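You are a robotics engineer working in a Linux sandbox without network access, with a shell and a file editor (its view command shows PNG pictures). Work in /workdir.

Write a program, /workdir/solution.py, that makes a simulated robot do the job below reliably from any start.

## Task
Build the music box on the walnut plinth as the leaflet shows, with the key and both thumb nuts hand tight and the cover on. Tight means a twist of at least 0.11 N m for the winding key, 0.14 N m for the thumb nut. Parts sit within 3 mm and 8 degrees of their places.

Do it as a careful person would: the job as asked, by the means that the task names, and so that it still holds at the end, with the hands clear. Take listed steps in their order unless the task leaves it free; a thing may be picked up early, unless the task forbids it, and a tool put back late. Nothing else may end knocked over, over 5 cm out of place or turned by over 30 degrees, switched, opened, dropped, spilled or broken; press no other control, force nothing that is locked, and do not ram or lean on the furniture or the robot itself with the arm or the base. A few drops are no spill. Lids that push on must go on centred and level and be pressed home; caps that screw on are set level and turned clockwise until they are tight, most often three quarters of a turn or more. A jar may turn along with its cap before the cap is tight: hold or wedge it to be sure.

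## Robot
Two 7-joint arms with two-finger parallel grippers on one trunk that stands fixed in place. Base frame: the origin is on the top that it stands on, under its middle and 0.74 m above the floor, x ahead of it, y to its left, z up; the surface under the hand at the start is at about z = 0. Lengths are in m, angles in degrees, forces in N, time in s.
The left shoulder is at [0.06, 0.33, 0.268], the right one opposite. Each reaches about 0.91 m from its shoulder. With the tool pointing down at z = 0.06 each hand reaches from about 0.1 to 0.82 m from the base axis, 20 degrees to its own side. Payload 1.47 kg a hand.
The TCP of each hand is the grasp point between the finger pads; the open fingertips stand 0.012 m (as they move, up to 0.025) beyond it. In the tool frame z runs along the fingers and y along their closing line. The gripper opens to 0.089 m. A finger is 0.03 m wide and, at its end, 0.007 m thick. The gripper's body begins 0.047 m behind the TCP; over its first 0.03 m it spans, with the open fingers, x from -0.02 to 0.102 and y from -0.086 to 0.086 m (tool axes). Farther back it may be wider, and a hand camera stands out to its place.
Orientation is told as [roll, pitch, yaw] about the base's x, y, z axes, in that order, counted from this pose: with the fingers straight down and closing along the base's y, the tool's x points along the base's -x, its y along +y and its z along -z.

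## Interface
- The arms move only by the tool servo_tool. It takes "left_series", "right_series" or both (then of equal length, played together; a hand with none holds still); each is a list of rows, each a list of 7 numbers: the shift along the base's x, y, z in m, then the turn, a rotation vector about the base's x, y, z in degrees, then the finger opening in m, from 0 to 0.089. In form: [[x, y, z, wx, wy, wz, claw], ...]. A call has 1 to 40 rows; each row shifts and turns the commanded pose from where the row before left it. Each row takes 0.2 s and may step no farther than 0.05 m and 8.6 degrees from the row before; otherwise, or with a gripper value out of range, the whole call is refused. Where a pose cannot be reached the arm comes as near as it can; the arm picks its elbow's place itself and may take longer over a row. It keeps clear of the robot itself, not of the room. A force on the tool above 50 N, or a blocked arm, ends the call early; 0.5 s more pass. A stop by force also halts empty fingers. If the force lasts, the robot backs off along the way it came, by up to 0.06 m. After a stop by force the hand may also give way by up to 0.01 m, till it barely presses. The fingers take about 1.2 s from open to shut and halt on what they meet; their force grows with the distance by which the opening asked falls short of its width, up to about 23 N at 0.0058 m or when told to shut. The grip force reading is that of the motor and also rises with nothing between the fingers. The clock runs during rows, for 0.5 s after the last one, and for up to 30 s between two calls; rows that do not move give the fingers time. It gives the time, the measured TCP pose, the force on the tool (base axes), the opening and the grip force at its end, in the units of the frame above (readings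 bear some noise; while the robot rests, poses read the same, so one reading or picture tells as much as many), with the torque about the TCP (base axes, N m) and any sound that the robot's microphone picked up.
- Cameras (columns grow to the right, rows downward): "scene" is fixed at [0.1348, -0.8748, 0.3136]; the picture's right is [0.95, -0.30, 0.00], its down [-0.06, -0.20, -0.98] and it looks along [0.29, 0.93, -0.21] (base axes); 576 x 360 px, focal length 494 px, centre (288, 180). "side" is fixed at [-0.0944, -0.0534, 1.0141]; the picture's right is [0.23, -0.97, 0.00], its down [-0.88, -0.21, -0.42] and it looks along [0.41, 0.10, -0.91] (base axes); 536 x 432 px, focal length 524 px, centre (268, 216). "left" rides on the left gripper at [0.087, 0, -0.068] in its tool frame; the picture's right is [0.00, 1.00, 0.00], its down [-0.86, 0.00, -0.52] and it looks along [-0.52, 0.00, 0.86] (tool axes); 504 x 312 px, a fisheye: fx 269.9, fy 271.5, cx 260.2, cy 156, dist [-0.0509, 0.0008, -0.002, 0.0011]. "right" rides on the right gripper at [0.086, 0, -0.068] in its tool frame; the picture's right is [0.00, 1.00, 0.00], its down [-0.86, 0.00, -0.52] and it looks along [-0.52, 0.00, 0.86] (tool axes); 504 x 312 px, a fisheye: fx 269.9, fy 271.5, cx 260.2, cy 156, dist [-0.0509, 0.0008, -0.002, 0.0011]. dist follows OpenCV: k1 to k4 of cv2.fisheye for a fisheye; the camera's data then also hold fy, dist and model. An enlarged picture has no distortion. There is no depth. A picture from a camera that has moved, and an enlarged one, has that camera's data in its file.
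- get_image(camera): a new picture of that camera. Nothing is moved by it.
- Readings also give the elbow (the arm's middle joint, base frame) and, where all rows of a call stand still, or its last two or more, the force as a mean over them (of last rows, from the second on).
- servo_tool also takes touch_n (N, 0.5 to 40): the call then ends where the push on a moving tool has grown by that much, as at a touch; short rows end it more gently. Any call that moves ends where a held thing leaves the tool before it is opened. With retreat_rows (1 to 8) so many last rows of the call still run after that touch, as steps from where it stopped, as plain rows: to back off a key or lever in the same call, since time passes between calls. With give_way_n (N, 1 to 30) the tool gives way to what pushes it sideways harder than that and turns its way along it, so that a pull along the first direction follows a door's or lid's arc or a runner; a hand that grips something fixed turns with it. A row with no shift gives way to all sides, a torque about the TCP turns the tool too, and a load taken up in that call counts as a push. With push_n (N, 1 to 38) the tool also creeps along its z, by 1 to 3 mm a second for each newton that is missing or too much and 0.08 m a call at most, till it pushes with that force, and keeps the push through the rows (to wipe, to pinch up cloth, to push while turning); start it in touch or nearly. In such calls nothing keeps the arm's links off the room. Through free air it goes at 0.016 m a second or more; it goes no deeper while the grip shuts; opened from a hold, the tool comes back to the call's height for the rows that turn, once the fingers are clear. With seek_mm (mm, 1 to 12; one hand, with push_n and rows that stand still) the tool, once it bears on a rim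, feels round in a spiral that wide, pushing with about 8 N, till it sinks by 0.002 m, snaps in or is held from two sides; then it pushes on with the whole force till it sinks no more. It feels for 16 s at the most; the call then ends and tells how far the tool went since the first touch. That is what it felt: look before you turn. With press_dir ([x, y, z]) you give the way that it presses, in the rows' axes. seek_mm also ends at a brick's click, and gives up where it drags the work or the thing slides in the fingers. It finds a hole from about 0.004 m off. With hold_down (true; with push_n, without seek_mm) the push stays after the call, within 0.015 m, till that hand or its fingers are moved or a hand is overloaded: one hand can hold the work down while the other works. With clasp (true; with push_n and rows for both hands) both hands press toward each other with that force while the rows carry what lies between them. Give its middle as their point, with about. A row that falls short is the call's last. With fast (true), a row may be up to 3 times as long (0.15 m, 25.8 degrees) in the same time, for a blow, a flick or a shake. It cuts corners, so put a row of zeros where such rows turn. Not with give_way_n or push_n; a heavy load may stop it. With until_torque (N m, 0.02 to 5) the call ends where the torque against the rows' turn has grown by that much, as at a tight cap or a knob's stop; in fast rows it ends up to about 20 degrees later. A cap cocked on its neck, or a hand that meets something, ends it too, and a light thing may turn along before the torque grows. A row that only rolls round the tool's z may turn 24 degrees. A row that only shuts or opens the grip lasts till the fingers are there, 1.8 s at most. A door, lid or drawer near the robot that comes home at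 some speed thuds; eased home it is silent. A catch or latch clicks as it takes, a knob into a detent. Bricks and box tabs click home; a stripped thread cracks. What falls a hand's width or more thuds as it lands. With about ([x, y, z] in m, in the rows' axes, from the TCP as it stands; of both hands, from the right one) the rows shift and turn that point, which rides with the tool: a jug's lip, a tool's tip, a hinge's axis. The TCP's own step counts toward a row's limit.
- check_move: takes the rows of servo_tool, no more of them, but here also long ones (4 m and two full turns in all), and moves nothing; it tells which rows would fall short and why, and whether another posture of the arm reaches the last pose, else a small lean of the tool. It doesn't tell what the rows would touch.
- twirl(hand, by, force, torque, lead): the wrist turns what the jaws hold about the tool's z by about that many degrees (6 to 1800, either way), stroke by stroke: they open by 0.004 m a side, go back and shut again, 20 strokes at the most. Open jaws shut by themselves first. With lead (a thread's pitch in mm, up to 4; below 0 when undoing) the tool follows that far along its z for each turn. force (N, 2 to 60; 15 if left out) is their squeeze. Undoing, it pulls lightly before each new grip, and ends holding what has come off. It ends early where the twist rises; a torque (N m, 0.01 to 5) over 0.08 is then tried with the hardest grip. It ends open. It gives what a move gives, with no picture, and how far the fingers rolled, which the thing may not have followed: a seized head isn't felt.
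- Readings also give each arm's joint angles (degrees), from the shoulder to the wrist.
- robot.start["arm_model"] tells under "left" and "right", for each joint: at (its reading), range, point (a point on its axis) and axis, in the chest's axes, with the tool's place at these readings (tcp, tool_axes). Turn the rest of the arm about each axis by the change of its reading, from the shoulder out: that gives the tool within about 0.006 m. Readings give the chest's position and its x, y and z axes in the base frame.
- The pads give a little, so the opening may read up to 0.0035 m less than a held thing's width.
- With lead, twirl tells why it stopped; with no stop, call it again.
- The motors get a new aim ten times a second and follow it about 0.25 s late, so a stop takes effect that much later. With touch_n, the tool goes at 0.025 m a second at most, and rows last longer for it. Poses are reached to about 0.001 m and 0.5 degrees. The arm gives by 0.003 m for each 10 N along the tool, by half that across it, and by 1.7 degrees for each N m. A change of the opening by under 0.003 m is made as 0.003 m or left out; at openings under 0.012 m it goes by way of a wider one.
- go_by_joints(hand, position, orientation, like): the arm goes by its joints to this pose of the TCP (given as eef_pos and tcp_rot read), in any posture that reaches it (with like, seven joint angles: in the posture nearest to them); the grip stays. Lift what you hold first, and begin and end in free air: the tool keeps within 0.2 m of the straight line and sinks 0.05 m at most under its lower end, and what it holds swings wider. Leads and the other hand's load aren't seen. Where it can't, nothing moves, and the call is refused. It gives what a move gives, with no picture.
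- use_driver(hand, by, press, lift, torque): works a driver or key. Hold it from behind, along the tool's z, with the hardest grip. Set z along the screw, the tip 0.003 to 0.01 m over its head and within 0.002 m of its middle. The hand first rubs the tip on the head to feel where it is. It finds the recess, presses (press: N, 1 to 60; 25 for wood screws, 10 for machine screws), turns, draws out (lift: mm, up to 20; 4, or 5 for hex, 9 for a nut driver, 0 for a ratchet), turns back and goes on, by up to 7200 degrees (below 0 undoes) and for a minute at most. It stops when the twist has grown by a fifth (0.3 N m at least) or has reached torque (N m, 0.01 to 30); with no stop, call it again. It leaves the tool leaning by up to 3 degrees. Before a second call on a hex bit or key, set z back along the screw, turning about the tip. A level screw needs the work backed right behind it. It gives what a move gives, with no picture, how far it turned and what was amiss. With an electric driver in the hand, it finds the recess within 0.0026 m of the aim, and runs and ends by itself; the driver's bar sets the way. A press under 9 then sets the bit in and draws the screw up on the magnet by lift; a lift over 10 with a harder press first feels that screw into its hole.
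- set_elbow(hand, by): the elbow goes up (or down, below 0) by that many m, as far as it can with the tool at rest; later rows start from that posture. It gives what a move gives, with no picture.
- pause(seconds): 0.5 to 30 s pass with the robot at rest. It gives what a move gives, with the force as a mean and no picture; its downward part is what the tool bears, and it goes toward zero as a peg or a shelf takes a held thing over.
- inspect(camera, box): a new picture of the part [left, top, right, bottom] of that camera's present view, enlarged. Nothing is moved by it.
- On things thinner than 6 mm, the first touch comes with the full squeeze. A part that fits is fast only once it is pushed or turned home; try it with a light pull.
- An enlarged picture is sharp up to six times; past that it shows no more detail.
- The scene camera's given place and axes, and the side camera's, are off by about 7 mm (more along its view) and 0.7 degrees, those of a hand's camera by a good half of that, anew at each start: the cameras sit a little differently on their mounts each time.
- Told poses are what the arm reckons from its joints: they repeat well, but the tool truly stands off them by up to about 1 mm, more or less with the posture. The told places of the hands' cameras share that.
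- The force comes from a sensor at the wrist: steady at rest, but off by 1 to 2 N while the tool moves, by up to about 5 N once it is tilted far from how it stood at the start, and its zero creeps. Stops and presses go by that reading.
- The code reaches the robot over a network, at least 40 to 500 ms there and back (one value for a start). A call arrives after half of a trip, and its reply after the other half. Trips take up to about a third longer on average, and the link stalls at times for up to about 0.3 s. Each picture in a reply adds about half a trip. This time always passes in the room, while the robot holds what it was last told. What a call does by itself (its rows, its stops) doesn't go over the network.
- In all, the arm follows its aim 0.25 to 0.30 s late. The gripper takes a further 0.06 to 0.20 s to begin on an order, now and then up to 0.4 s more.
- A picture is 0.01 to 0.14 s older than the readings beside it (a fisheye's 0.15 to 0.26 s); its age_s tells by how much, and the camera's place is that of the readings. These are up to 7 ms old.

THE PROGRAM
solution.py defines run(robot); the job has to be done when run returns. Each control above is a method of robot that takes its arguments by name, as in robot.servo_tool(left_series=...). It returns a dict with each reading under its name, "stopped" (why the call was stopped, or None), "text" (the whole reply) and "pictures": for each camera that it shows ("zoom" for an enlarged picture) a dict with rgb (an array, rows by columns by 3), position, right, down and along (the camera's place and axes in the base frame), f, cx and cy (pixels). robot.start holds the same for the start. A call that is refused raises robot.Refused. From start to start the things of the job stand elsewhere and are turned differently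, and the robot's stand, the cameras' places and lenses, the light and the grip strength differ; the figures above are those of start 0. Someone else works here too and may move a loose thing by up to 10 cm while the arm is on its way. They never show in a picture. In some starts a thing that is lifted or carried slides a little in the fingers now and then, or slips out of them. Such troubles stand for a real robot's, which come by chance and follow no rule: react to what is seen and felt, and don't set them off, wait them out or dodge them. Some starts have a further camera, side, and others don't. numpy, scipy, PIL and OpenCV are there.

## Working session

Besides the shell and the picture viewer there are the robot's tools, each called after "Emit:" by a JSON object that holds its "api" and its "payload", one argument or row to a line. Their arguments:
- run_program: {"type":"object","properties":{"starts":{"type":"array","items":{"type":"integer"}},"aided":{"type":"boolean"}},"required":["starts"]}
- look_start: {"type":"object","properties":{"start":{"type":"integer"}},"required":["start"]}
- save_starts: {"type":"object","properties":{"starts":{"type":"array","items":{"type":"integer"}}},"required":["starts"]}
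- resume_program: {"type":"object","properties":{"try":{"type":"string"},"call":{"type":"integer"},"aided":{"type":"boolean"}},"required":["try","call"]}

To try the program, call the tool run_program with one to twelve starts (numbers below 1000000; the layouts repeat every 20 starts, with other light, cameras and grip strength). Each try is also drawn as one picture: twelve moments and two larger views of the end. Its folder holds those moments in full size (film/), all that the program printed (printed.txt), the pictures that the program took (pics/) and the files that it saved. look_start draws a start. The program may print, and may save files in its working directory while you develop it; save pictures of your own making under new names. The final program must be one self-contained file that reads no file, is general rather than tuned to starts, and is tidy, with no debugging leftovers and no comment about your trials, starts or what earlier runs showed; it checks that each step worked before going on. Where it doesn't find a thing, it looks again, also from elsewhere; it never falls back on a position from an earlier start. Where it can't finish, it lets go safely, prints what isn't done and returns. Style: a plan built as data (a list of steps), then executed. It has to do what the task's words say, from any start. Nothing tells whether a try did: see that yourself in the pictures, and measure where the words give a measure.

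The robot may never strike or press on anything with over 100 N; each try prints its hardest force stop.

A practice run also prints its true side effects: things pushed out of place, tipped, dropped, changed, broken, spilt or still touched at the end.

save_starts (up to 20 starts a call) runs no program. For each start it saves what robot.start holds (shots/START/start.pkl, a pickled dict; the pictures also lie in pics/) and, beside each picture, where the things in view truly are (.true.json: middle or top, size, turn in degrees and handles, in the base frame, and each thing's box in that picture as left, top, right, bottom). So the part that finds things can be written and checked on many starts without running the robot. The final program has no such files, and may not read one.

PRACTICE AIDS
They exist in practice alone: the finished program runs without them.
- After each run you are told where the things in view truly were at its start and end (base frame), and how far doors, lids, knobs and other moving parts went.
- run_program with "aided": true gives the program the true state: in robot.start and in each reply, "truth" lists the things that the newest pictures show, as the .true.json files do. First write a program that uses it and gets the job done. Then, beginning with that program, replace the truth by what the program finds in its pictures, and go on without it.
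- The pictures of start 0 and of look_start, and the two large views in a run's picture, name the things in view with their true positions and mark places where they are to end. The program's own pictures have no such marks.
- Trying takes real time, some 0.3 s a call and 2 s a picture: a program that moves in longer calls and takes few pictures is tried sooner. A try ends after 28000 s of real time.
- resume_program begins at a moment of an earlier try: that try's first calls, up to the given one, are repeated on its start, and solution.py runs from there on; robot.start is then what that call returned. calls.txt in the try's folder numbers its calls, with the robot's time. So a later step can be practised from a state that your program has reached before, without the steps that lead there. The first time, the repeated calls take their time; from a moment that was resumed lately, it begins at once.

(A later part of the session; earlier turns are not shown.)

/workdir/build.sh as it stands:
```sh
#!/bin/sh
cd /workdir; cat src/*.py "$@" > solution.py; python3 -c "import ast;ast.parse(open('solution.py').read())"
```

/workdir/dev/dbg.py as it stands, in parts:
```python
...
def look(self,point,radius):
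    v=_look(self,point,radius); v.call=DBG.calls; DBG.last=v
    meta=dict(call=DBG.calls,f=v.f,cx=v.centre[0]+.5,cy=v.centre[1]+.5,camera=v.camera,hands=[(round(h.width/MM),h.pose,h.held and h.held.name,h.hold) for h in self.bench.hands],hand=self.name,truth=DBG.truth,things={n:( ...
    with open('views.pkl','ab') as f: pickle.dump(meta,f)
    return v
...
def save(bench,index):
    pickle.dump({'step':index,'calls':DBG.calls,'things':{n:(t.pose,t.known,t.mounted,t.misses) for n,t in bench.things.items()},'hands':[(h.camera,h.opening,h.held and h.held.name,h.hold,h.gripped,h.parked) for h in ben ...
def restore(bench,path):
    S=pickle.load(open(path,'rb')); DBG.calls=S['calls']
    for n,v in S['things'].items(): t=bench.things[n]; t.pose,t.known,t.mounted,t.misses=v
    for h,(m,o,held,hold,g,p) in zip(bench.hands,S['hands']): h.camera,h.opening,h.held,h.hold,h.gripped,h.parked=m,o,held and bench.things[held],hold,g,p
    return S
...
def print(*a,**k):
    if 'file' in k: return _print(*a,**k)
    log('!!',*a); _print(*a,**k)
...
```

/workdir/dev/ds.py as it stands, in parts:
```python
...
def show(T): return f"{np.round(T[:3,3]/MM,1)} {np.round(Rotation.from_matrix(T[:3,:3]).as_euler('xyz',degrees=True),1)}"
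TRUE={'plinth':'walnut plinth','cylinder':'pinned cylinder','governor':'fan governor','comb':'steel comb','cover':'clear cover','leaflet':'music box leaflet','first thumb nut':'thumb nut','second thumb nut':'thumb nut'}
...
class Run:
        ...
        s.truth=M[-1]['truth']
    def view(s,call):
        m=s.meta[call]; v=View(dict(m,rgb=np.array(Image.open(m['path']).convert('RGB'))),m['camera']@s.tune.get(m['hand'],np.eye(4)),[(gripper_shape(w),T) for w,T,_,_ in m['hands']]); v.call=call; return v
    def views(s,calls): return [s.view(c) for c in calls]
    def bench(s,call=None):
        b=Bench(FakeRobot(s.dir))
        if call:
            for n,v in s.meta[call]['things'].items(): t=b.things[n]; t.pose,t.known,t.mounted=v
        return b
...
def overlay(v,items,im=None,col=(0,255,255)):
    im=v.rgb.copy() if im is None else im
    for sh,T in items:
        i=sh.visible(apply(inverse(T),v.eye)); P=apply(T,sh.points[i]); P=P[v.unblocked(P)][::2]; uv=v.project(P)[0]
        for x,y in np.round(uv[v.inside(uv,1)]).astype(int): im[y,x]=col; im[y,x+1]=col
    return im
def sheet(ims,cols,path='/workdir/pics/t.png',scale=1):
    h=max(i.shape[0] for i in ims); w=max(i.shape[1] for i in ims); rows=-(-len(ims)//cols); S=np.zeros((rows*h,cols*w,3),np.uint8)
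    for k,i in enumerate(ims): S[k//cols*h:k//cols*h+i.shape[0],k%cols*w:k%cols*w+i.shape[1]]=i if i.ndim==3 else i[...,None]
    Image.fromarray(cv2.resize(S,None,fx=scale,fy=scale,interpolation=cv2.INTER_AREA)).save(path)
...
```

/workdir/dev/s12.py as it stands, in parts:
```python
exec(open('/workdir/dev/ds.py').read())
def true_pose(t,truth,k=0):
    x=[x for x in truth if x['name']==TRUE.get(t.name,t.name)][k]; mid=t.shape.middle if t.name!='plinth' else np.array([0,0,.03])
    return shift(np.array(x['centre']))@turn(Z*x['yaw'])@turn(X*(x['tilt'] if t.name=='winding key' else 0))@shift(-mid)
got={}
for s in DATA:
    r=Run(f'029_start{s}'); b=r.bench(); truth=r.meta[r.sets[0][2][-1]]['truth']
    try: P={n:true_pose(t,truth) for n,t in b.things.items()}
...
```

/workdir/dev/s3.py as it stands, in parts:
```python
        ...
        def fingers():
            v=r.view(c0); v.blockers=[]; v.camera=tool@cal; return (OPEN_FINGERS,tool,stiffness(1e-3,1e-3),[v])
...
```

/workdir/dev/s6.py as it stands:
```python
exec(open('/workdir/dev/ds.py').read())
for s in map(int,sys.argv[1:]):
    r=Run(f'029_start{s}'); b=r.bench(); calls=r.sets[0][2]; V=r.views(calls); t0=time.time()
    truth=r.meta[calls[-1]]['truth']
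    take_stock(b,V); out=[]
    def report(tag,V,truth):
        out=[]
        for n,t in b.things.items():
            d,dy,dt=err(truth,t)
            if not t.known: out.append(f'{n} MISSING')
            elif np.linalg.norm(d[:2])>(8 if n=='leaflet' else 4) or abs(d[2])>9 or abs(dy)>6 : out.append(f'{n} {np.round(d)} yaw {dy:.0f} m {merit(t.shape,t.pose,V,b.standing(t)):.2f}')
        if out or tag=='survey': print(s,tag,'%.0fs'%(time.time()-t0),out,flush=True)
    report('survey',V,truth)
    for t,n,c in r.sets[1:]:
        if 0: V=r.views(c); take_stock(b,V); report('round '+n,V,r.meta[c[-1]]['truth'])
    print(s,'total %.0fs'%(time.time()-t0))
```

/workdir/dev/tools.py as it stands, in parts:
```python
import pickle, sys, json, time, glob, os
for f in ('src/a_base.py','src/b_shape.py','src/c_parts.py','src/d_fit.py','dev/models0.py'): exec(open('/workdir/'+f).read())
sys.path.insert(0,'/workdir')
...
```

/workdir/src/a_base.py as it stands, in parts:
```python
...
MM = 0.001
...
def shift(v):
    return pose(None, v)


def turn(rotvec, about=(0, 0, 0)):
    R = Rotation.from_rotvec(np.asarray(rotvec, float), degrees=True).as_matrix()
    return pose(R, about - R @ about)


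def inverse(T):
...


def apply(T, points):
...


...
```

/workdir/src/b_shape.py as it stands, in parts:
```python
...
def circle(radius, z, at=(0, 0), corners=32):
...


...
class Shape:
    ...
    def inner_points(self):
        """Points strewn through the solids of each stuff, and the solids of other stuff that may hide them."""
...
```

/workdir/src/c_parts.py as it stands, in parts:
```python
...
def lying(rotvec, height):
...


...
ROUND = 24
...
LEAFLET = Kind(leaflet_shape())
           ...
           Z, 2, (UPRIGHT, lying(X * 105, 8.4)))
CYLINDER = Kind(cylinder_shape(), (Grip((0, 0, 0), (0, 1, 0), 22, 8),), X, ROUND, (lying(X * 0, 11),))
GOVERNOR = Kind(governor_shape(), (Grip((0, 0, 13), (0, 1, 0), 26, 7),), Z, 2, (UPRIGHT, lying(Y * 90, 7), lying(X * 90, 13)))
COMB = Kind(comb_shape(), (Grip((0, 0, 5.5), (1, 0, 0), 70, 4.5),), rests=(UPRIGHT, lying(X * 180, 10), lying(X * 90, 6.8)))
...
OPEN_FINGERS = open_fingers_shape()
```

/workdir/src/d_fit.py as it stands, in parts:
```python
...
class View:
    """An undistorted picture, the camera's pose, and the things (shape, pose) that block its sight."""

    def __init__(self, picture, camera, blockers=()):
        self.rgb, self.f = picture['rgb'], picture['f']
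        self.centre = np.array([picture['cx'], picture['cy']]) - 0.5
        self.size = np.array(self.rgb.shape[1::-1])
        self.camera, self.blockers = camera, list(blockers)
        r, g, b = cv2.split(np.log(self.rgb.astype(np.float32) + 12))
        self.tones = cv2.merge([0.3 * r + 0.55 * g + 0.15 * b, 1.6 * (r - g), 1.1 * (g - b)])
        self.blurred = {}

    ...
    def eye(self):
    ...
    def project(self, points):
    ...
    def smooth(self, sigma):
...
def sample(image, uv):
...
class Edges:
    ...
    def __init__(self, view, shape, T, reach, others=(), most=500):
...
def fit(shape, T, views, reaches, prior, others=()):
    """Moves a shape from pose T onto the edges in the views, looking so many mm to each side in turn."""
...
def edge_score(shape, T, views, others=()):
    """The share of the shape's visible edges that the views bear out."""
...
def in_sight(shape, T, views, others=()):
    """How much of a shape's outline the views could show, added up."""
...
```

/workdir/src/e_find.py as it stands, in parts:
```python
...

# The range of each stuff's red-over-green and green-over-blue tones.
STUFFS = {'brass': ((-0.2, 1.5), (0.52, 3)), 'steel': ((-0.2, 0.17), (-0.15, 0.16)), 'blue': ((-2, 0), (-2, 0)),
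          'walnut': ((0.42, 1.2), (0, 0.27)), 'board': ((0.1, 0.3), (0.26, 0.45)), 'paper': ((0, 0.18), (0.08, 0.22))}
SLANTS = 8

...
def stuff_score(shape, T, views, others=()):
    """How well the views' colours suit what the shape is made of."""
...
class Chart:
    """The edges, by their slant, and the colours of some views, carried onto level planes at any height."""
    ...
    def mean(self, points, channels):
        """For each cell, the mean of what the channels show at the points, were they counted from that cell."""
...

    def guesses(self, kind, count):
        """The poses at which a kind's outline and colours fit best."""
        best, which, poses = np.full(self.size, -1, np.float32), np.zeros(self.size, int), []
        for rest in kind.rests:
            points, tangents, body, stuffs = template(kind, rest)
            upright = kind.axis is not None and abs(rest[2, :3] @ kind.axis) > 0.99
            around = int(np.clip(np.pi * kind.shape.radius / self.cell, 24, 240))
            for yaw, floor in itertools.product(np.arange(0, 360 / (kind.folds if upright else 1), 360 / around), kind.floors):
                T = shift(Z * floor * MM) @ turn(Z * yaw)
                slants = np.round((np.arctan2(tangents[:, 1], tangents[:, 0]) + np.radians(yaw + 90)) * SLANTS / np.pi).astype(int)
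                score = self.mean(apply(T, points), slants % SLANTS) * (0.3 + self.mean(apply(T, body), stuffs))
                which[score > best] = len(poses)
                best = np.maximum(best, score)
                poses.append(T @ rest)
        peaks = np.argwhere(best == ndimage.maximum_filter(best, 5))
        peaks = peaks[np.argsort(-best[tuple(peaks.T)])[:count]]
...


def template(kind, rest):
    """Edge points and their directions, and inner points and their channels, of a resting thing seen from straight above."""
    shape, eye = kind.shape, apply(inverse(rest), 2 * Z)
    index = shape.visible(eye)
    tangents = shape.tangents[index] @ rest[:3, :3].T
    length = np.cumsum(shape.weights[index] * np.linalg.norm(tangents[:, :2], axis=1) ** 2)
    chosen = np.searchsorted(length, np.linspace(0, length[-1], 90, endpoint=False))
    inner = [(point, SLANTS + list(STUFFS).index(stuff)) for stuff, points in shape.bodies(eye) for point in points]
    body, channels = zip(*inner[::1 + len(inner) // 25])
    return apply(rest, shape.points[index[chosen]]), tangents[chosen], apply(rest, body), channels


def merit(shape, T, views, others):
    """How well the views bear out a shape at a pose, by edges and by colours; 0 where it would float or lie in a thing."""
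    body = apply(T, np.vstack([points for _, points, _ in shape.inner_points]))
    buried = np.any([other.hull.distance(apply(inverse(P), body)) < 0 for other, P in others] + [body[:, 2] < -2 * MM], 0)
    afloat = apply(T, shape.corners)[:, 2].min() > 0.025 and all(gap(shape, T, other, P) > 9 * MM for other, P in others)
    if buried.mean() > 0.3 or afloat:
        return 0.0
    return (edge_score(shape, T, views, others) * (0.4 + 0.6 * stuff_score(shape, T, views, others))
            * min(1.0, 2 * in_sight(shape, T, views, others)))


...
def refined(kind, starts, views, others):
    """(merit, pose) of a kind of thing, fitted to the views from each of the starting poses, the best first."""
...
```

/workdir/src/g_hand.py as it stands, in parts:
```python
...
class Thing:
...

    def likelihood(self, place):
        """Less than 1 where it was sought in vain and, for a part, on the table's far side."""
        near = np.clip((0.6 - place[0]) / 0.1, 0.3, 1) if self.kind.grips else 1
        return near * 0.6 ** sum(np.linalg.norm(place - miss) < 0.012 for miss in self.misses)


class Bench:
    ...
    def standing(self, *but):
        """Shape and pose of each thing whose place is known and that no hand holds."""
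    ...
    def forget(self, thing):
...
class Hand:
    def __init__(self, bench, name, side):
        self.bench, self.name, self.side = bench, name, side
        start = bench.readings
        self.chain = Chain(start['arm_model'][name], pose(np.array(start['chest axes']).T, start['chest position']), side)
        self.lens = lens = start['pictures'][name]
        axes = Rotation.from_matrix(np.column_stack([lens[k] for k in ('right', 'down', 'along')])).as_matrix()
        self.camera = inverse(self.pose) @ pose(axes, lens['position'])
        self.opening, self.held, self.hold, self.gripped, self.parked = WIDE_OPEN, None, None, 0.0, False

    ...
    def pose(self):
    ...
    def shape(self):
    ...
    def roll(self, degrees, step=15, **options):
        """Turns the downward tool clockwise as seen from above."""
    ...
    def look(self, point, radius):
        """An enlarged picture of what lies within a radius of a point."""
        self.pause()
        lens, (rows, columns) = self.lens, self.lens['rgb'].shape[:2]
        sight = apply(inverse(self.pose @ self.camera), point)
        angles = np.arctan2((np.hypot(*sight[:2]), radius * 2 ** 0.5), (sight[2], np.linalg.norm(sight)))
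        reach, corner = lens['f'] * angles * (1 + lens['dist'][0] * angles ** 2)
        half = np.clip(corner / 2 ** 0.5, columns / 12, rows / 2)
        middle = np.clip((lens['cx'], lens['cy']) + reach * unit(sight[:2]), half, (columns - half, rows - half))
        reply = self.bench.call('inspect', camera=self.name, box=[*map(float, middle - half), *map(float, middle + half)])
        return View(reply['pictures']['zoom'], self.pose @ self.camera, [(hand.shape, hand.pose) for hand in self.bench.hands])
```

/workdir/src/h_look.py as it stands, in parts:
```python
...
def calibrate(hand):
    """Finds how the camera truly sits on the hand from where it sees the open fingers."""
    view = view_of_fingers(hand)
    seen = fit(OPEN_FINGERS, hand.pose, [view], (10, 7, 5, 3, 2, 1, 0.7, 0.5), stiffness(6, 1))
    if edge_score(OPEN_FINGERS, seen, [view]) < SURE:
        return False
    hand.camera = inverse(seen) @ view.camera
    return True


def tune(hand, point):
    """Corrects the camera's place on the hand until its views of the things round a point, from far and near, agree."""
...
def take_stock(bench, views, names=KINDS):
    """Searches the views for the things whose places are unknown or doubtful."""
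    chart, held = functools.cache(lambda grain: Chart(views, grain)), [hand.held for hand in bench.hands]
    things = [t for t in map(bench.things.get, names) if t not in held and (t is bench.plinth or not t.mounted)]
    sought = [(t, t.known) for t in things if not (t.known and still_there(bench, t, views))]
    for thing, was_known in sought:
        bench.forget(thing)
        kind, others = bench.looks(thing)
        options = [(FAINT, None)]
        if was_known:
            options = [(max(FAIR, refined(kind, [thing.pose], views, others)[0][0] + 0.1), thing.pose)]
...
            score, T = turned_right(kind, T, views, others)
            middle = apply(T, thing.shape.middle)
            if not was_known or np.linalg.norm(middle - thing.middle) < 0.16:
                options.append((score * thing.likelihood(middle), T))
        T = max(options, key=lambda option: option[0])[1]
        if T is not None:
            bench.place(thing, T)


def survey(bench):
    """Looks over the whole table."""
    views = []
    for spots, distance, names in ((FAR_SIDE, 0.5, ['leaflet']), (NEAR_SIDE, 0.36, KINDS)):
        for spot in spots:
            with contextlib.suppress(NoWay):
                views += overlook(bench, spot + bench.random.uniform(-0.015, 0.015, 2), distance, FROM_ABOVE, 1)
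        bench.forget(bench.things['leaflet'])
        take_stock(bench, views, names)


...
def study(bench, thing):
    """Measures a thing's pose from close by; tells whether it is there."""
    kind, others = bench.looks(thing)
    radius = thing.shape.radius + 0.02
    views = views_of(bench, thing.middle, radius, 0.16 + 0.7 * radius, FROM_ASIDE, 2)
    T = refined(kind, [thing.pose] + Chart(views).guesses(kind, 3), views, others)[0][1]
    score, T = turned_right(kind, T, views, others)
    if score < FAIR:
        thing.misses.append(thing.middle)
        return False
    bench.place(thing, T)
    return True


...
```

```bash
cd /workdir; python3 - <<'EOF'
def sub(path, a, b, n=1):
    s=open(path).read(); assert s.count(a)>=1, (path,a); open(path,'w').write(s.replace(a,b) if n==0 else s.replace(a,b,n))
s=open('src/e_find.py').read(); a=s.index("# The range of each"); b=s.index("SLANTS = 8")
s=s[:a]+'''# The range of each stuff's red-over-green and green-over-blue tones, counted from those of the grey fingers.
STUFFS = {'brass': ((-0.2, 1.5), (0.39, 3)), 'steel': ((-0.25, 0.03), (-0.2, 0.05)), 'blue': ((-2, -0.14), (-2, -0.16)),
          'walnut': ((0.15, 1), (-0.05, 0.13)), 'board': ((0.08, 0.18), (0.17, 0.28)), 'paper': ((-0.06, 0.06), (-0.03, 0.06))}
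'''+s[b:]
open('src/e_find.py','w').write(s)
sub('src/d_fit.py',"def __init__(self, picture, camera, blockers=()):","def __init__(self, picture, camera, cast, blockers):")
sub('src/d_fit.py',"the camera's pose, and the things","the camera's pose and colour cast, and the things")
sub('src/d_fit.py',"1.1 * (g - b)])","1.1 * (g - b)]) - np.float32(cast)")
sub('src/g_hand.py',"self.pose @ self.camera, [(hand.shape","self.pose @ self.camera, self.cast, [(hand.shape")
sub('src/g_hand.py',"        self.camera = inverse(self.pose) @ pose(axes, lens['position'])\n","        self.camera, self.cast = inverse(self.pose) @ pose(axes, lens['position']), np.zeros(3)\n")
sub('src/h_look.py','''    """Finds how the camera truly sits on the hand from where it sees the open fingers."""''','''    """Finds how the camera truly sits on the hand, and its colour cast, from how it sees the open fingers."""''')
sub('src/h_look.py',"    hand.camera = inverse(seen) @ view.camera\n","""    grey = sample(view.smooth(3), view.project(apply(seen, OPEN_FINGERS.inner_points[0][1]))[0][None])[0]
    hand.camera, hand.cast = inverse(seen) @ view.camera, hand.cast + np.median(grey, 0) * (0, 1, 1)
""")
sub('src/h_look.py',"""        for _, T in refined(kind, chart(kind.shape.grain).guesses(kind, 8), views, others)[:3]:
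""","""        guesses = chart(kind.shape.grain).guesses(kind, 8, thing.likelihood)
        for _, T in refined(kind, guesses, views, others)[:3]:
""")
sub('src/h_look.py',"Chart(views).guesses(kind, 3)","Chart(views).guesses(kind, 3, thing.likelihood)")
sub('src/e_find.py','''    def guesses(self, kind, count):
        """The poses at which a kind's outline and colours fit best."""''','''    def guesses(self, kind, count, likelihood):
        """The likeliest poses at which a kind's outline and colours fit."""''')
sub('src/e_find.py','''        peaks = np.argwhere(best == ndimage.maximum_filter(best, 5))
        peaks = peaks[np.argsort(-best[tuple(peaks.T)])[:count]]
        return [shift((*(self.low + self.cell * peak), 0)) @ poses[which[tuple(peak)]] for peak in peaks]
''','''        peaks = np.argwhere(best == ndimage.maximum_filter(best, 5))
        found = [(best[i, j], shift((*(self.low + self.cell * np.array([i, j])), 0)) @ poses[which[i, j]])
                 for i, j in peaks[np.argsort(-best[tuple(peaks.T)])[:10 * count]]]
        return [T for _, T in sorted(found, key=lambda f: -f[0] * likelihood(f[1]))[:count]]
''')
sub('src/g_hand.py','''    def likelihood(self, place):
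        """Less than 1 where it was sought in vain and, for a part, on the table's far side."""
        near =''','''    def likelihood(self, T):
        """Less than 1 where it was sought in vain and, for a part, on the table's far side."""
        place = apply(T, self.shape.middle)
        near =''')
sub('src/h_look.py','''            middle = apply(T, thing.shape.middle)
            if not was_known or np.linalg.norm(middle - thing.middle) < 0.16:
                options.append((score * thing.likelihood(middle), T))''','''            if not was_known or np.linalg.norm(apply(T, thing.shape.middle) - thing.middle) < 0.16:
                options.append((score * thing.likelihood(T), T))''')
sub('src/c_parts.py',"X, ROUND, (lying(X * 0, 11),))","X, ROUND,\n                (lying(Y * 0, 11), lying(Y * 12, 19), lying(Y * -12, 19)))")
sub('dev/ds.py',"""    def view(s,call):
        m=s.meta[call]; v=View(dict(m,rgb=np.array(Image.open(m['path']).convert('RGB'))),m['camera']@s.tune.get(m['hand'],np.eye(4)),[""","""    def cast(s,h):
        if not hasattr(s,'casts'): s.casts={}
        if h not in s.casts:
            hi=int(h=='right'); C=[c for c in sorted(s.meta) if s.meta[c]['hand']==h]; m=s.meta[C[0]]; l=s.meta[C[-1]]
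            v=View(dict(m,rgb=np.array(Image.open(m['path']).convert('RGB'))),inverse(l['hands'][hi][1])@l['camera'],np.zeros(3),[])
            s.casts[h]=np.median(sample(v.smooth(3),v.project(OPEN_FINGERS.inner_points[0][1])[0][None])[0],0)*(0,1,1)
        return s.casts[h]
    def view(s,call):
        m=s.meta[call]; v=View(dict(m,rgb=np.array(Image.open(m['path']).convert('RGB'))),m['camera']@s.tune.get(m['hand'],np.eye(4)),m['cast'] if 'cast' in m else s.cast(m['hand']),[""")
sub('dev/dbg.py',"camera=v.camera,","camera=v.camera,cast=self.cast,")
sub('dev/dbg.py',"[(h.camera,h.opening,","[(h.camera,h.cast,h.opening,")
sub('dev/dbg.py',"for h,(m,o,held,hold,g,p) in zip(bench.hands,S['hands']): h.camera,h.opening,h.held,h.hold,h.gripped,h.parked=m,o,","for h,(m,c,o,held,hold,g,p) in zip(bench.hands,S['hands']): h.camera,h.cast,h.opening,h.held,h.hold,h.gripped,h.parked=m,c,o,")
sub('dev/s6.py',"'%.0fs'%(time.time()-t0),out,","'%.0fs'%(time.time()-t0),np.array([merit(t.shape,t.pose,V,b.standing(t)) for t in b.things.values()]),out,")
EOF
export OMP_NUM_THREADS=1 OPENBLAS_NUM_THREADS=1; (timeout 575 python3 dev/s6.py 100 101 102 103 104 105 > /tmp/a.txt 2>&1 &  timeout 575 python3 dev/s6.py 106 108 111 113 116 119 > /tmp/b.txt 2>&1; wait); cat /tmp/a.txt /tmp/b.txt | grep -v total | cut -c1-400
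```

```text
100 survey 84s [0.67 0.35 0.43 0.38 0.56 0.44 0.46 0.63 0.57 0.48 0.42 0.42 0.52] []
101 survey 87s [0.67 0.38 0.41 0.44 0.62 0.4  0.42 0.63 0.58 0.37 0.33 0.43 0.47] ['spring barrel [ 1.  1. 12.] yaw 0 m 0.42']
102 survey 90s [0.67 0.29 0.43 0.25 0.55 0.28 0.59 0.55 0.38 0.51 0.34 0.32 0.47] []
103 survey 81s [0.71 0.44 0.42 0.57 0.71 0.43 0.58 0.71 0.66 0.51 0.19 0.55 0.4 ] ['governor [ 187. -556.    9.] yaw 5 m 0.19']
104 survey 86s [0.57 0.28 0.37 0.45 0.54 0.28 0.4  0.57 0.54 0.4  0.32 0.45 0.52] ['cylinder [ 1. -4. -3.] yaw -4 m 0.28']
105 survey 73s [0.6  0.3  0.46 0.42 0.42 0.01 0.46 0.37 0.33 0.55 0.38 0.28 0.52] ['comb [-3. -1.  0.] yaw 180 m 0.42', 'cylinder MISSING']
106 survey 85s [0.73 0.43 0.55 0.5  0.74 0.37 0.57 0.66 0.66 0.51 0.38 0.48 0.49] []
108 survey 86s [0.66 0.34 0.39 0.37 0.49 0.35 0.46 0.41 0.38 0.4  0.31 0.42 0.48] []
111 survey 83s [0.68 0.45 0.47 0.6  0.   0.51 0.55 0.65 0.3  0.47 0.   0.48 0.42] ['comb [42.  5. -9.] yaw -164 m 0.00', 'spring barrel [ 0.  0. 14.] yaw 0 m 0.55', 'second thumb nut [-200.  365.   14.] yaw 0 m 0.30', 'governor [  16. -630.  -18.] yaw 73 m 0.00']
113 survey 85s [0.66 0.35 0.46 0.41 0.59 0.39 0.53 0.74 0.66 0.44 0.47 0.47 0.45] []
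116 survey 80s [0.64 0.38 0.44 0.43 0.57 0.36 0.48 0.74 0.57 0.49 0.45 0.41 0.51] ['governor [ 1.  1. -0.] yaw -40 m 0.45']
119 survey 75s [0.67 0.36 0.44 0.34 0.53 0.   0.42 0.67 0.53 0.41 0.37 0.35 0.46] ['cylinder MISSING']
```

```bash
cd /workdir; cat > dev/s10.py <<'EOF'
exec(open('/workdir/dev/ds.py').read())
def true_pose(t,truth,k=0):
    x=[x for x in truth if x['name']==TRUE.get(t.name,t.name)][k]; mid=t.shape.middle if t.name!='plinth' else np.array([0,0,.03])
    return shift(np.array(x['centre']))@turn(Z*x['yaw'])@turn(X*(x['tilt'] if t.name=='winding key' else 0))@shift(-mid)
ims=[]
for s,n in ((105,'cylinder'),(119,'cylinder'),(104,'cylinder'),(103,'governor')):
    r=Run(f'029_start{s}'); calls=r.sets[0][2]; V=r.views(calls); b=r.bench(); t=b.things[n]; truth=r.meta[calls[-1]]['truth']
    T=true_pose(t,truth); oth=[(u.shape,true_pose(u,truth)) for u in b.things.values() if u is not t and 'board' not in u.name]
    print([{k:v for k,v in x.items() if k in('centre','size','yaw','tilt')} for x in truth if x['name']==TRUE[n]])
    m,T2=refined(t.kind,[T@turn(Y*a,t.shape.middle)@l for a in (0,12,-12) for l in t.kind.lookalikes],V,oth)[0]; W=sorted(V,key=lambda v:-in_sight(t.shape,T,[v],oth))[:3]
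    print(s,n,show(T2),'merit %.2f edge %.2f stuff %.2f sight %.2f'%(m,edge_score(t.shape,T2,V,oth),stuff_score(t.shape,T2,V,oth),in_sight(t.shape,T2,V,oth)))
    G=Chart(V).guesses(t.kind,8,t.likelihood); print([int(np.linalg.norm(apply(g,t.shape.middle)-apply(T,t.shape.middle))/MM) for g in G]); print([(round(float(m),2),int(np.linalg.norm(apply(g,t.shape.middle)-apply(T,t.shape.middle))/MM)) for m,g in refined(t.kind,G,V,oth)]); print(show(G[0]))
    for v in W+r.views([c for tt,nn,cc in r.sets if tt=='study' and nn==n for c in cc])[:1]:
        u=np.round(v.project(apply(T2,t.shape.middle))[0]).astype(int); h=int(0.06*v.f/np.linalg.norm(v.eye-T2[:3,3])); im=np.pad(overlay(v,[(t.shape,T2)]),((300,300),(300,300),(0,0)))[u[1]+300-h:u[1]+300+h,u[0]+300-h:u[0]+300+h]; ims.append(cv2.resize(im,(260,260)))
sheet(ims,4)
EOF
python3 dev/s10.py
```

```text
[{'centre': [0.28, -0.275, 0.019], 'size': [0.088, 0.022, 0.022], 'yaw': 18.0, 'tilt': 0}]
105 cylinder [ 278.9 -279.8   19.4] [177.1   0.7  17.4] merit 0.29 edge 0.34 stuff 0.73 sight 3.52
[407, 377, 469, 455, 365, 423, 418, 393]
[(0.09, 383), (0.09, 411), (0.08, 367), (0.07, 398), (0.0, 407), (0.0, 467), (0.0, 455), (0.0, 421)]
[361.6 124.3  19. ] [ -0.  -12.  -83.5]
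[{'centre': [0.327, -0.245, 0.011], 'size': [0.088, 0.022, 0.022], 'yaw': -174.0, 'tilt': 0}]
119 cylinder [ 325.  -247.3    7.6] [ 173.7   -3.8 -177.3] merit 0.28 edge 0.31 stuff 0.83 sight 3.71
[334, 366, 306, 416, 309, 332, 341, 414]
[(0.18, 333), (0.14, 308), (0.14, 412), (0.11, 306), (0.07, 338), (0.0, 332), (0.0, 364), (0.0, 410)]
[292.8  87.6  19. ] [ -0.  -12.   93.9]
[{'centre': [0.323, -0.225, 0.024], 'size': [0.088, 0.022, 0.022], 'yaw': -90.0, 'tilt': 0}]
104 cylinder [ 322.4 -226.4   24.5] [162.3  -0.1 -89.9] merit 0.38 edge 0.41 stuff 0.90 sight 3.63
[382, 435, 403, 6, 489, 383, 408, 491]
[(0.3, 489), (0.25, 5), (0.18, 408), (0.17, 382), (0.11, 437), (0.08, 408), (0.05, 385), (0.0, 485)]
[386.1 151.5  50. ] [  0.  -12.   -5.2]
[{'centre': [0.04, 0.098, 0.017], 'size': [0.014, 0.026, 0.034], 'yaw': 75.0, 'tilt': 0}]
103 governor [40.5 97.8 21.2] [-163.6   11.9   76. ] merit 0.52 edge 0.64 stuff 0.69 sight 1.00
[0, 534, 587, 539, 580, 589, 580, 2]
[(0.2, 4), (0.17, 579), (0.14, 538), (0.14, 586), (0.12, 581), (0.09, 532), (0.0, 11), (0.0, 590)]
[39.4 97.6  0. ] [ 0.  0. 72.]
```

View /workdir/pics/t.png

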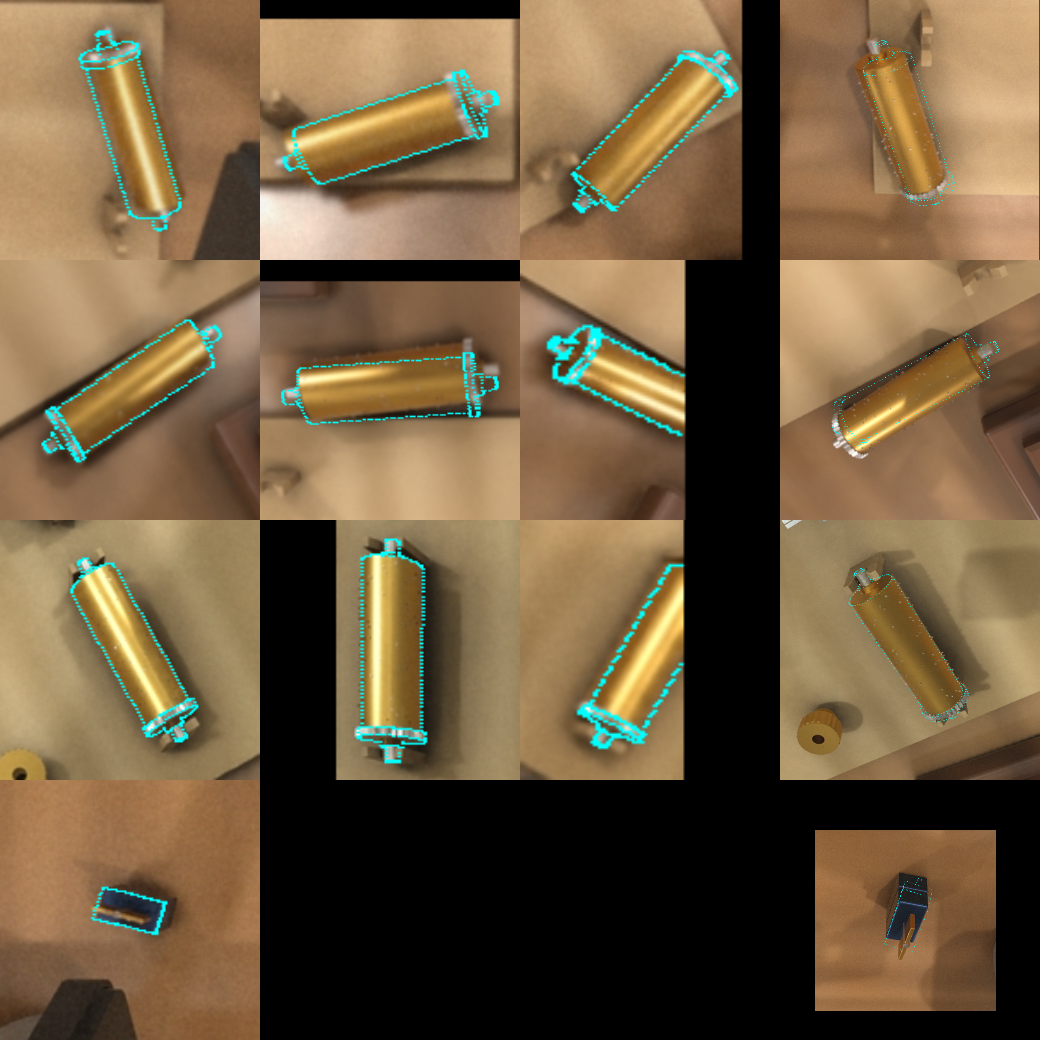

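```bash
cd /workdir; python3 - <<'EOF'
def sub(path, a, b, n=1):
    s=open(path).read(); assert s.count(a)>=1, (path,a); open(path,'w').write(s.replace(a,b) if n==0 else s.replace(a,b,n))
sub('src/c_parts.py',"X, ROUND,\n                (lying(Y * 0, 11), lying(Y * 12, 19), lying(Y * -12, 19)))","X, ROUND,\n                (lying(Y * 0, 11), lying(Y * 12, 19), lying(Y * -12, 19)))")
sub('src/e_find.py',"points, tangents, body, stuffs = template(kind, rest)","points, tangents, body, stuffs, halo = template(kind, rest)")
sub('src/e_find.py',"""                score = self.mean(apply(T, points), slants % SLANTS) * (0.3 + self.mean(apply(T, body), stuffs))
""","""                standing_out = self.mean(apply(T, body), stuffs) * (1 - 0.7 * self.mean(apply(T, halo), [np.median(stuffs)] * len(halo)))
                score = self.mean(apply(T, points), slants % SLANTS) * (0.2 + standing_out)
""".replace("np.median(stuffs)","max(stuffs, key=stuffs.count)"))
sub('src/e_find.py','''    """Edge points and their directions, and inner points and their channels, of a resting thing seen from straight above."""''',
'''    """A resting thing seen from above: edge points and their directions, inner points and their channels, and points round it."""''')
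sub('src/e_find.py',"""    return apply(rest, shape.points[index[chosen]]), tangents[chosen], apply(rest, body), channels
""","""    corners = apply(rest, shape.corners)
    outline = cv2.convexHull(np.float32((corners[:, None, :2] + circle(6, 0, corners=8)[:, :2] * MM).reshape(-1, 2)))[:, 0]
    along = np.cumsum(np.linalg.norm(outline - np.roll(outline, 1, 0), axis=1))
    halo = [np.interp(np.arange(16) * along[-1] / 16, along, c, period=along[-1]) for c in outline.T]
    halo = np.column_stack(halo + [np.full(16, corners[:, 2].min())])
    return apply(rest, shape.points[index[chosen]]), tangents[chosen], apply(rest, body), channels, halo
""")
sub('src/e_find.py',"(0.4 + 0.6 * stuff_score(","(0.25 + 0.75 * stuff_score(")
EOF
export OMP_NUM_THREADS=1 OPENBLAS_NUM_THREADS=1; (timeout 575 python3 dev/s6.py 100 101 102 103 104 105 > /tmp/a.txt 2>&1 &  timeout 575 python3 dev/s6.py 106 108 111 113 116 119 > /tmp/b.txt 2>&1; wait); cat /tmp/a.txt /tmp/b.txt | grep -v total | cut -c1-400
```

```text
100 survey 96s [0.46 0.33 0.41 0.37 0.56 0.43 0.45 0.63 0.57 0.47 0.4  0.41 0.52] ['leaflet [109.  28.  -1.] yaw 180 m 0.46']
101 survey 99s [0.63 0.36 0.39 0.43 0.62 0.38 0.4  0.63 0.58 0.35 0.31 0.42 0.47] ['spring barrel [ 1.  1. 12.] yaw 0 m 0.40']
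102 survey 95s [0.63 0.27 0.4  0.25 0.54 0.26 0.58 0.55 0.37 0.51 0.31 0.31 0.47] []
103 survey 88s [0.68 0.43 0.39 0.57 0.7  0.44 0.56 0.69 0.65 0.51 0.18 0.54 0.4 ] ['governor [  0.  -3. -10.] yaw 2 m 0.18']
104 survey 100s [0.55 0.27 0.36 0.45 0.54 0.39 0.39 0.57 0.54 0.39 0.28 0.44 0.51] []
106 survey 96s [0.69 0.42 0.53 0.5  0.74 0.36 0.55 0.66 0.64 0.51 0.34 0.47 0.48] []
108 survey 97s [0.62 0.33 0.37 0.37 0.49 0.33 0.44 0.41 0.38 0.4  0.28 0.42 0.48] []
111 survey 85s [0.63 0.43 0.46 0.6  0.   0.48 0.72 0.63 0.   0.47 0.34 0.46 0.41] ['comb [ 42.   4. -11.] yaw -168 m 0.00', 'second thumb nut MISSING', 'governor [   8. -619.   -8.] yaw 73 m 0.34']
113 survey 92s [0.64 0.34 0.44 0.4  0.59 0.38 0.52 0.74 0.65 0.43 0.43 0.47 0.45] []
116 survey 94s [0.6  0.36 0.42 0.43 0.56 0.34 0.46 0.74 0.57 0.48 0.44 0.4  0.51] ['governor [ 1.  1. -0.] yaw -40 m 0.44']
119 survey 101s [0.63 0.35 0.42 0.34 0.53 0.24 0.4  0.67 0.53 0.41 0.35 0.35 0.45] []
```

```bash
cd /workdir; python3 - <<'EOF'
def sub(path, a, b, n=1):
    s=open(path).read(); assert s.count(a)>=1, (path,a); open(path,'w').write(s.replace(a,b) if n==0 else s.replace(a,b,n))
sub('src/h_look.py',"        bench.forget(bench.things['leaflet'])\n","")
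sub('src/g_hand.py','''        """Less than 1 where it was sought in vain and, for a part, on the table's far side."""
        place = apply(T, self.shape.middle)
        near = np.clip((0.6 - place[0]) / 0.1, 0.3, 1) if self.kind.grips else 1
        return near * 0.6''','''        """Less than 1 where it was sought in vain, for a part on the table's far side, and for the leaflet facing away."""
        place = apply(T, self.shape.middle)
        usual = (0.6 - place[0]) / 0.1 if self.kind.grips else 2 * T[0, 1] if self.kind is LEAFLET else 1
        return np.clip(usual, 0.3, 1) * 0.6''')
EOF
./build.sh dev/dbg.py
```

```text
(no output)
```

Emit:
{"api": "run_program", "payload": {
  "starts": [100,101,104,111],
  "aided": true
}}

```text
start 100: the program ran to its end; ended at 922 s after 427 calls; force stops 0; side effects: none; picture: runs/030_start100/film.png
truly, at the start (base frame, m): walnut plinth middle [0.321, -0.014, 0.03], turned -104.0 degrees; bedplate middle [0.404, 0.207, 0.025], turned 14.0 degrees; spring barrel middle [0.218, 0.292, 0.013], turned 134.0 degrees; pinned cylinder middle [0.323, -0.225, 0.024], turned -90.0 degrees; fan governor middle [0.21, 0.359, 0.017], turned 83.0 degrees; steel comb middle [0.324, -0.328, 0.021], turned -90.0 degrees; clear cover middle [0.417, -0.278, 0.047], turned 89.0 degrees; winding key middle [0.25, 0.158, 0.013], turned -56.0 degrees; thumb nut middle [0.277, -0.226, 0.017], turned 29.0 degrees; thumb nut middle [0.26, -0.31, 0.017], turned -90.0 degrees; music box leaflet middle [0.608, -0.069, 0.133], turned -88.0 degrees; cover board middle [0.345, -0.27, 0.016], turned -90.0 degrees; movement board middle [0.325, 0.22, 0.009], turned -90.0 degrees; pen pot middle [0.65, 0.48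, 0.049], turned -70.0 degrees
truly, at the end (base frame, m): walnut plinth middle [0.32, -0.014, 0.03], turned -104.0 degrees; bedplate middle [0.32, -0.014, 0.039], turned -104.0 degrees; spring barrel middle [0.218, 0.293, 0.013], turned 132.0 degrees; pinned cylinder middle [0.323, -0.225, 0.024], turned -90.0 degrees; fan governor middle [0.21, 0.359, 0.017], turned 83.0 degrees; steel comb middle [0.324, -0.328, 0.021], turned -90.0 degrees; clear cover middle [0.417, -0.278, 0.047], turned 89.0 degrees; winding key middle [0.25, 0.158, 0.013], turned -56.0 degrees; thumb nut middle [0.277, -0.226, 0.017], turned 29.0 degrees; thumb nut middle [0.26, -0.31, 0.017], turned -90.0 degrees; movement board middle [0.325, 0.22, 0.009], turned -90.0 degrees
While mounting the spring barrel: the left arm finds no free way.
While mounting the spring barrel: the right arm finds no free way.
While mounting the spring barrel: the left arm finds no free way.
While mounting the spring barrel: the right arm finds no free way.
While mounting the spring barrel: the right arm finds no free way.
While mounting the spring barrel: the left arm finds no free way.
While mounting the spring barrel: the left arm finds no free way.
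Not done: mounting the spring barrel, mounting the winding key, tightening the winding key, mounting the cylinder, mounting the governor, mounting the comb, mounting the first thumb nut, tightening the first thumb nut, mounting the second thumb nut, tightening the second thumb nut, mounting the cover.

start 101: the program ran to its end; ended at 1662 s after 824 calls; force stops 0; side effects: none; picture: runs/030_start101/film.png
truly, at the start (base frame, m): walnut plinth middle [0.327, -0.018, 0.03], turned -85.0 degrees; bedplate middle [0.401, 0.222, 0.032], turned -108.0 degrees; spring barrel middle [0.201, 0.302, 0.008], turned -165.0 degrees; pinned cylinder middle [0.288, -0.214, 0.019], turned 27.0 degrees; fan governor middle [0.286, 0.302, 0.025], turned -127.0 degrees; steel comb middle [0.328, -0.31, 0.021], turned -86.0 degrees; clear cover middle [0.407, -0.247, 0.047], turned -86.0 degrees; winding key middle [0.311, 0.158, 0.013], turned 10.0 degrees; thumb nut middle [0.227, -0.158, 0.017], turned -93.0 degrees; thumb nut middle [0.281, -0.3, 0.017], turned -32.0 degrees; movement board middle [0.331, 0.236, 0.009], turned -90.0 degrees; music box leaflet middle [0.596, -0.073, 0.133], turned -86.0 degrees; cover board middle [0.345, -0.251, 0.016], turned -86.0 degrees
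truly, at the end (base frame, m): walnut plinth middle [0.326, -0.018, 0.03], turned -85.0 degrees; bedplate middle [0.326, -0.018, 0.039], turned -86.0 degrees; spring barrel middle [0.331, 0.037, 0.038], turned 129.0 degrees; pinned cylinder middle [0.339, -0.027, 0.046], turned -86.0 degrees; fan governor middle [0.338, -0.083, 0.047], turned -86.0 degrees; steel comb middle [0.313, -0.029, 0.04], turned -85.0 degrees; clear cover middle [0.326, -0.017, 0.057], turned -85.0 degrees; winding key middle [0.331, 0.037, 0.057], turned 70.0 degrees; thumb nut middle [0.304, -0.006, 0.054], turned -166.0 degrees; thumb nut middle [0.308, -0.055, 0.054], turned -74.0 degrees
While mounting the winding key: the winding key slipped out of the fingers.
While mounting the cover: the plinth is not seen past the cover.
The music box is built.

start 104: the program ran to its end; ended at 1563 s after 809 calls; force stops 0; side effects: none; picture: runs/030_start104/film.png
truly, at the start (base frame, m): walnut plinth middle [0.327, -0.033, 0.03], turned -93.0 degrees; bedplate middle [0.373, 0.22, 0.032], turned -90.0 degrees; spring barrel middle [0.246, 0.335, 0.012], turned 91.0 degrees; pinned cylinder middle [0.323, -0.225, 0.024], turned -90.0 degrees; fan governor middle [0.189, 0.236, 0.017], turned 85.0 degrees; steel comb middle [0.324, -0.328, 0.021], turned -90.0 degrees; clear cover middle [0.469, -0.329, 0.046], turned -26.0 degrees; winding key middle [0.295, 0.104, 0.005], turned -32.0 degrees; thumb nut middle [0.392, -0.202, 0.017], turned -155.0 degrees; thumb nut middle [0.26, -0.31, 0.017], turned -90.0 degrees; music box leaflet middle [0.587, 0.108, 0.133], turned -86.0 degrees; cover board middle [0.345, -0.27, 0.016], turned -90.0 degrees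; movement board middle [0.325, 0.22, 0.009], turned -90.0 degrees
truly, at the end (base frame, m): walnut plinth middle [0.327, -0.033, 0.03], turned -93.0 degrees; bedplate middle [0.327, -0.033, 0.039], turned -94.0 degrees; spring barrel middle [0.339, 0.02, 0.038], turned -155.0 degrees; pinned cylinder middle [0.339, -0.044, 0.046], turned -94.0 degrees; fan governor middle [0.331, -0.1, 0.047], turned 86.0 degrees; steel comb middle [0.312, -0.043, 0.04], turned -93.0 degrees; clear cover middle [0.327, -0.032, 0.057], turned 87.0 degrees; winding key middle [0.339, 0.02, 0.057], turned -5.0 degrees; thumb nut middle [0.306, -0.018, 0.054], turned -25.0 degrees; thumb nut middle [0.304, -0.068, 0.054], turned -6.0 degrees
While mounting the winding key: the right arm finds no free way.
While mounting the governor: the right arm finds no free way.
The music box is built.

start 111: the program ran to its end; ended at 1412 s after 688 calls; force stops 0; side effects: none; picture: runs/030_start111/film.png
truly, at the start (base frame, m): walnut plinth middle [0.25, -0.12, 0.03], turned -90.0 degrees; bedplate middle [0.186, 0.045, 0.024], turned -157.0 degrees; spring barrel middle [0.136, 0.167, 0.008], turned -149.0 degrees; pinned cylinder middle [0.189, -0.269, 0.019], turned -22.0 degrees; fan governor middle [0.242, 0.206, 0.025], turned -77.0 degrees; steel comb middle [0.259, -0.435, 0.021], turned -94.0 degrees; clear cover middle [0.366, -0.468, 0.046], turned 100.0 degrees; winding key middle [0.333, -0.018, 0.005], turned 113.0 degrees; thumb nut middle [0.324, -0.312, 0.017], turned 150.0 degrees; thumb nut middle [0.213, -0.413, 0.017], turned 100.0 degrees; music box leaflet middle [0.542, -0.144, 0.133], turned -90.0 degrees; movement board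 middle [0.275, 0.12, 0.009], turned -90.0 degrees; cover board middle [0.284, -0.378, 0.016], turned -94.0 degrees; tape measure middle [0.6, -0.62, 0.033], turned -65.0 degrees
truly, at the end (base frame, m): walnut plinth middle [0.25, -0.12, 0.03], turned -90.0 degrees; bedplate middle [0.25, -0.121, 0.039], turned -92.0 degrees; spring barrel middle [0.26, -0.067, 0.038], turned 10.0 degrees; pinned cylinder middle [0.188, -0.268, 0.019], turned -22.0 degrees; fan governor middle [0.242, 0.206, 0.025], turned -77.0 degrees; steel comb middle [0.259, -0.435, 0.021], turned -94.0 degrees; clear cover middle [0.366, -0.468, 0.046], turned 100.0 degrees; winding key middle [0.26, -0.067, 0.057], turned -115.0 degrees; thumb nut middle [0.324, -0.312, 0.017], turned 150.0 degrees; thumb nut middle [0.213, -0.413, 0.017], turned 100.0 degrees
While mounting the spring barrel: the left arm was stopped: stopped (left hand): the arm was blocked (forearm on something outside); the commanded pose is now the measured one.
While mounting the cylinder: the right arm finds no free way.
While mounting the cylinder: the right arm finds no free way.
While mounting the cylinder: the right arm finds no free way.
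While mounting the cylinder: the right arm finds no free way.
While mounting the cylinder: the right arm finds no free way.
While mounting the cylinder: the right arm finds no free way.
While mounting the cylinder: the right arm finds no free way.
Not done: mounting the cylinder, mounting the governor, mounting the comb, mounting the first thumb nut, tightening the first thumb nut, mounting the second thumb nut, tightening the second thumb nut, mounting the cover.
```

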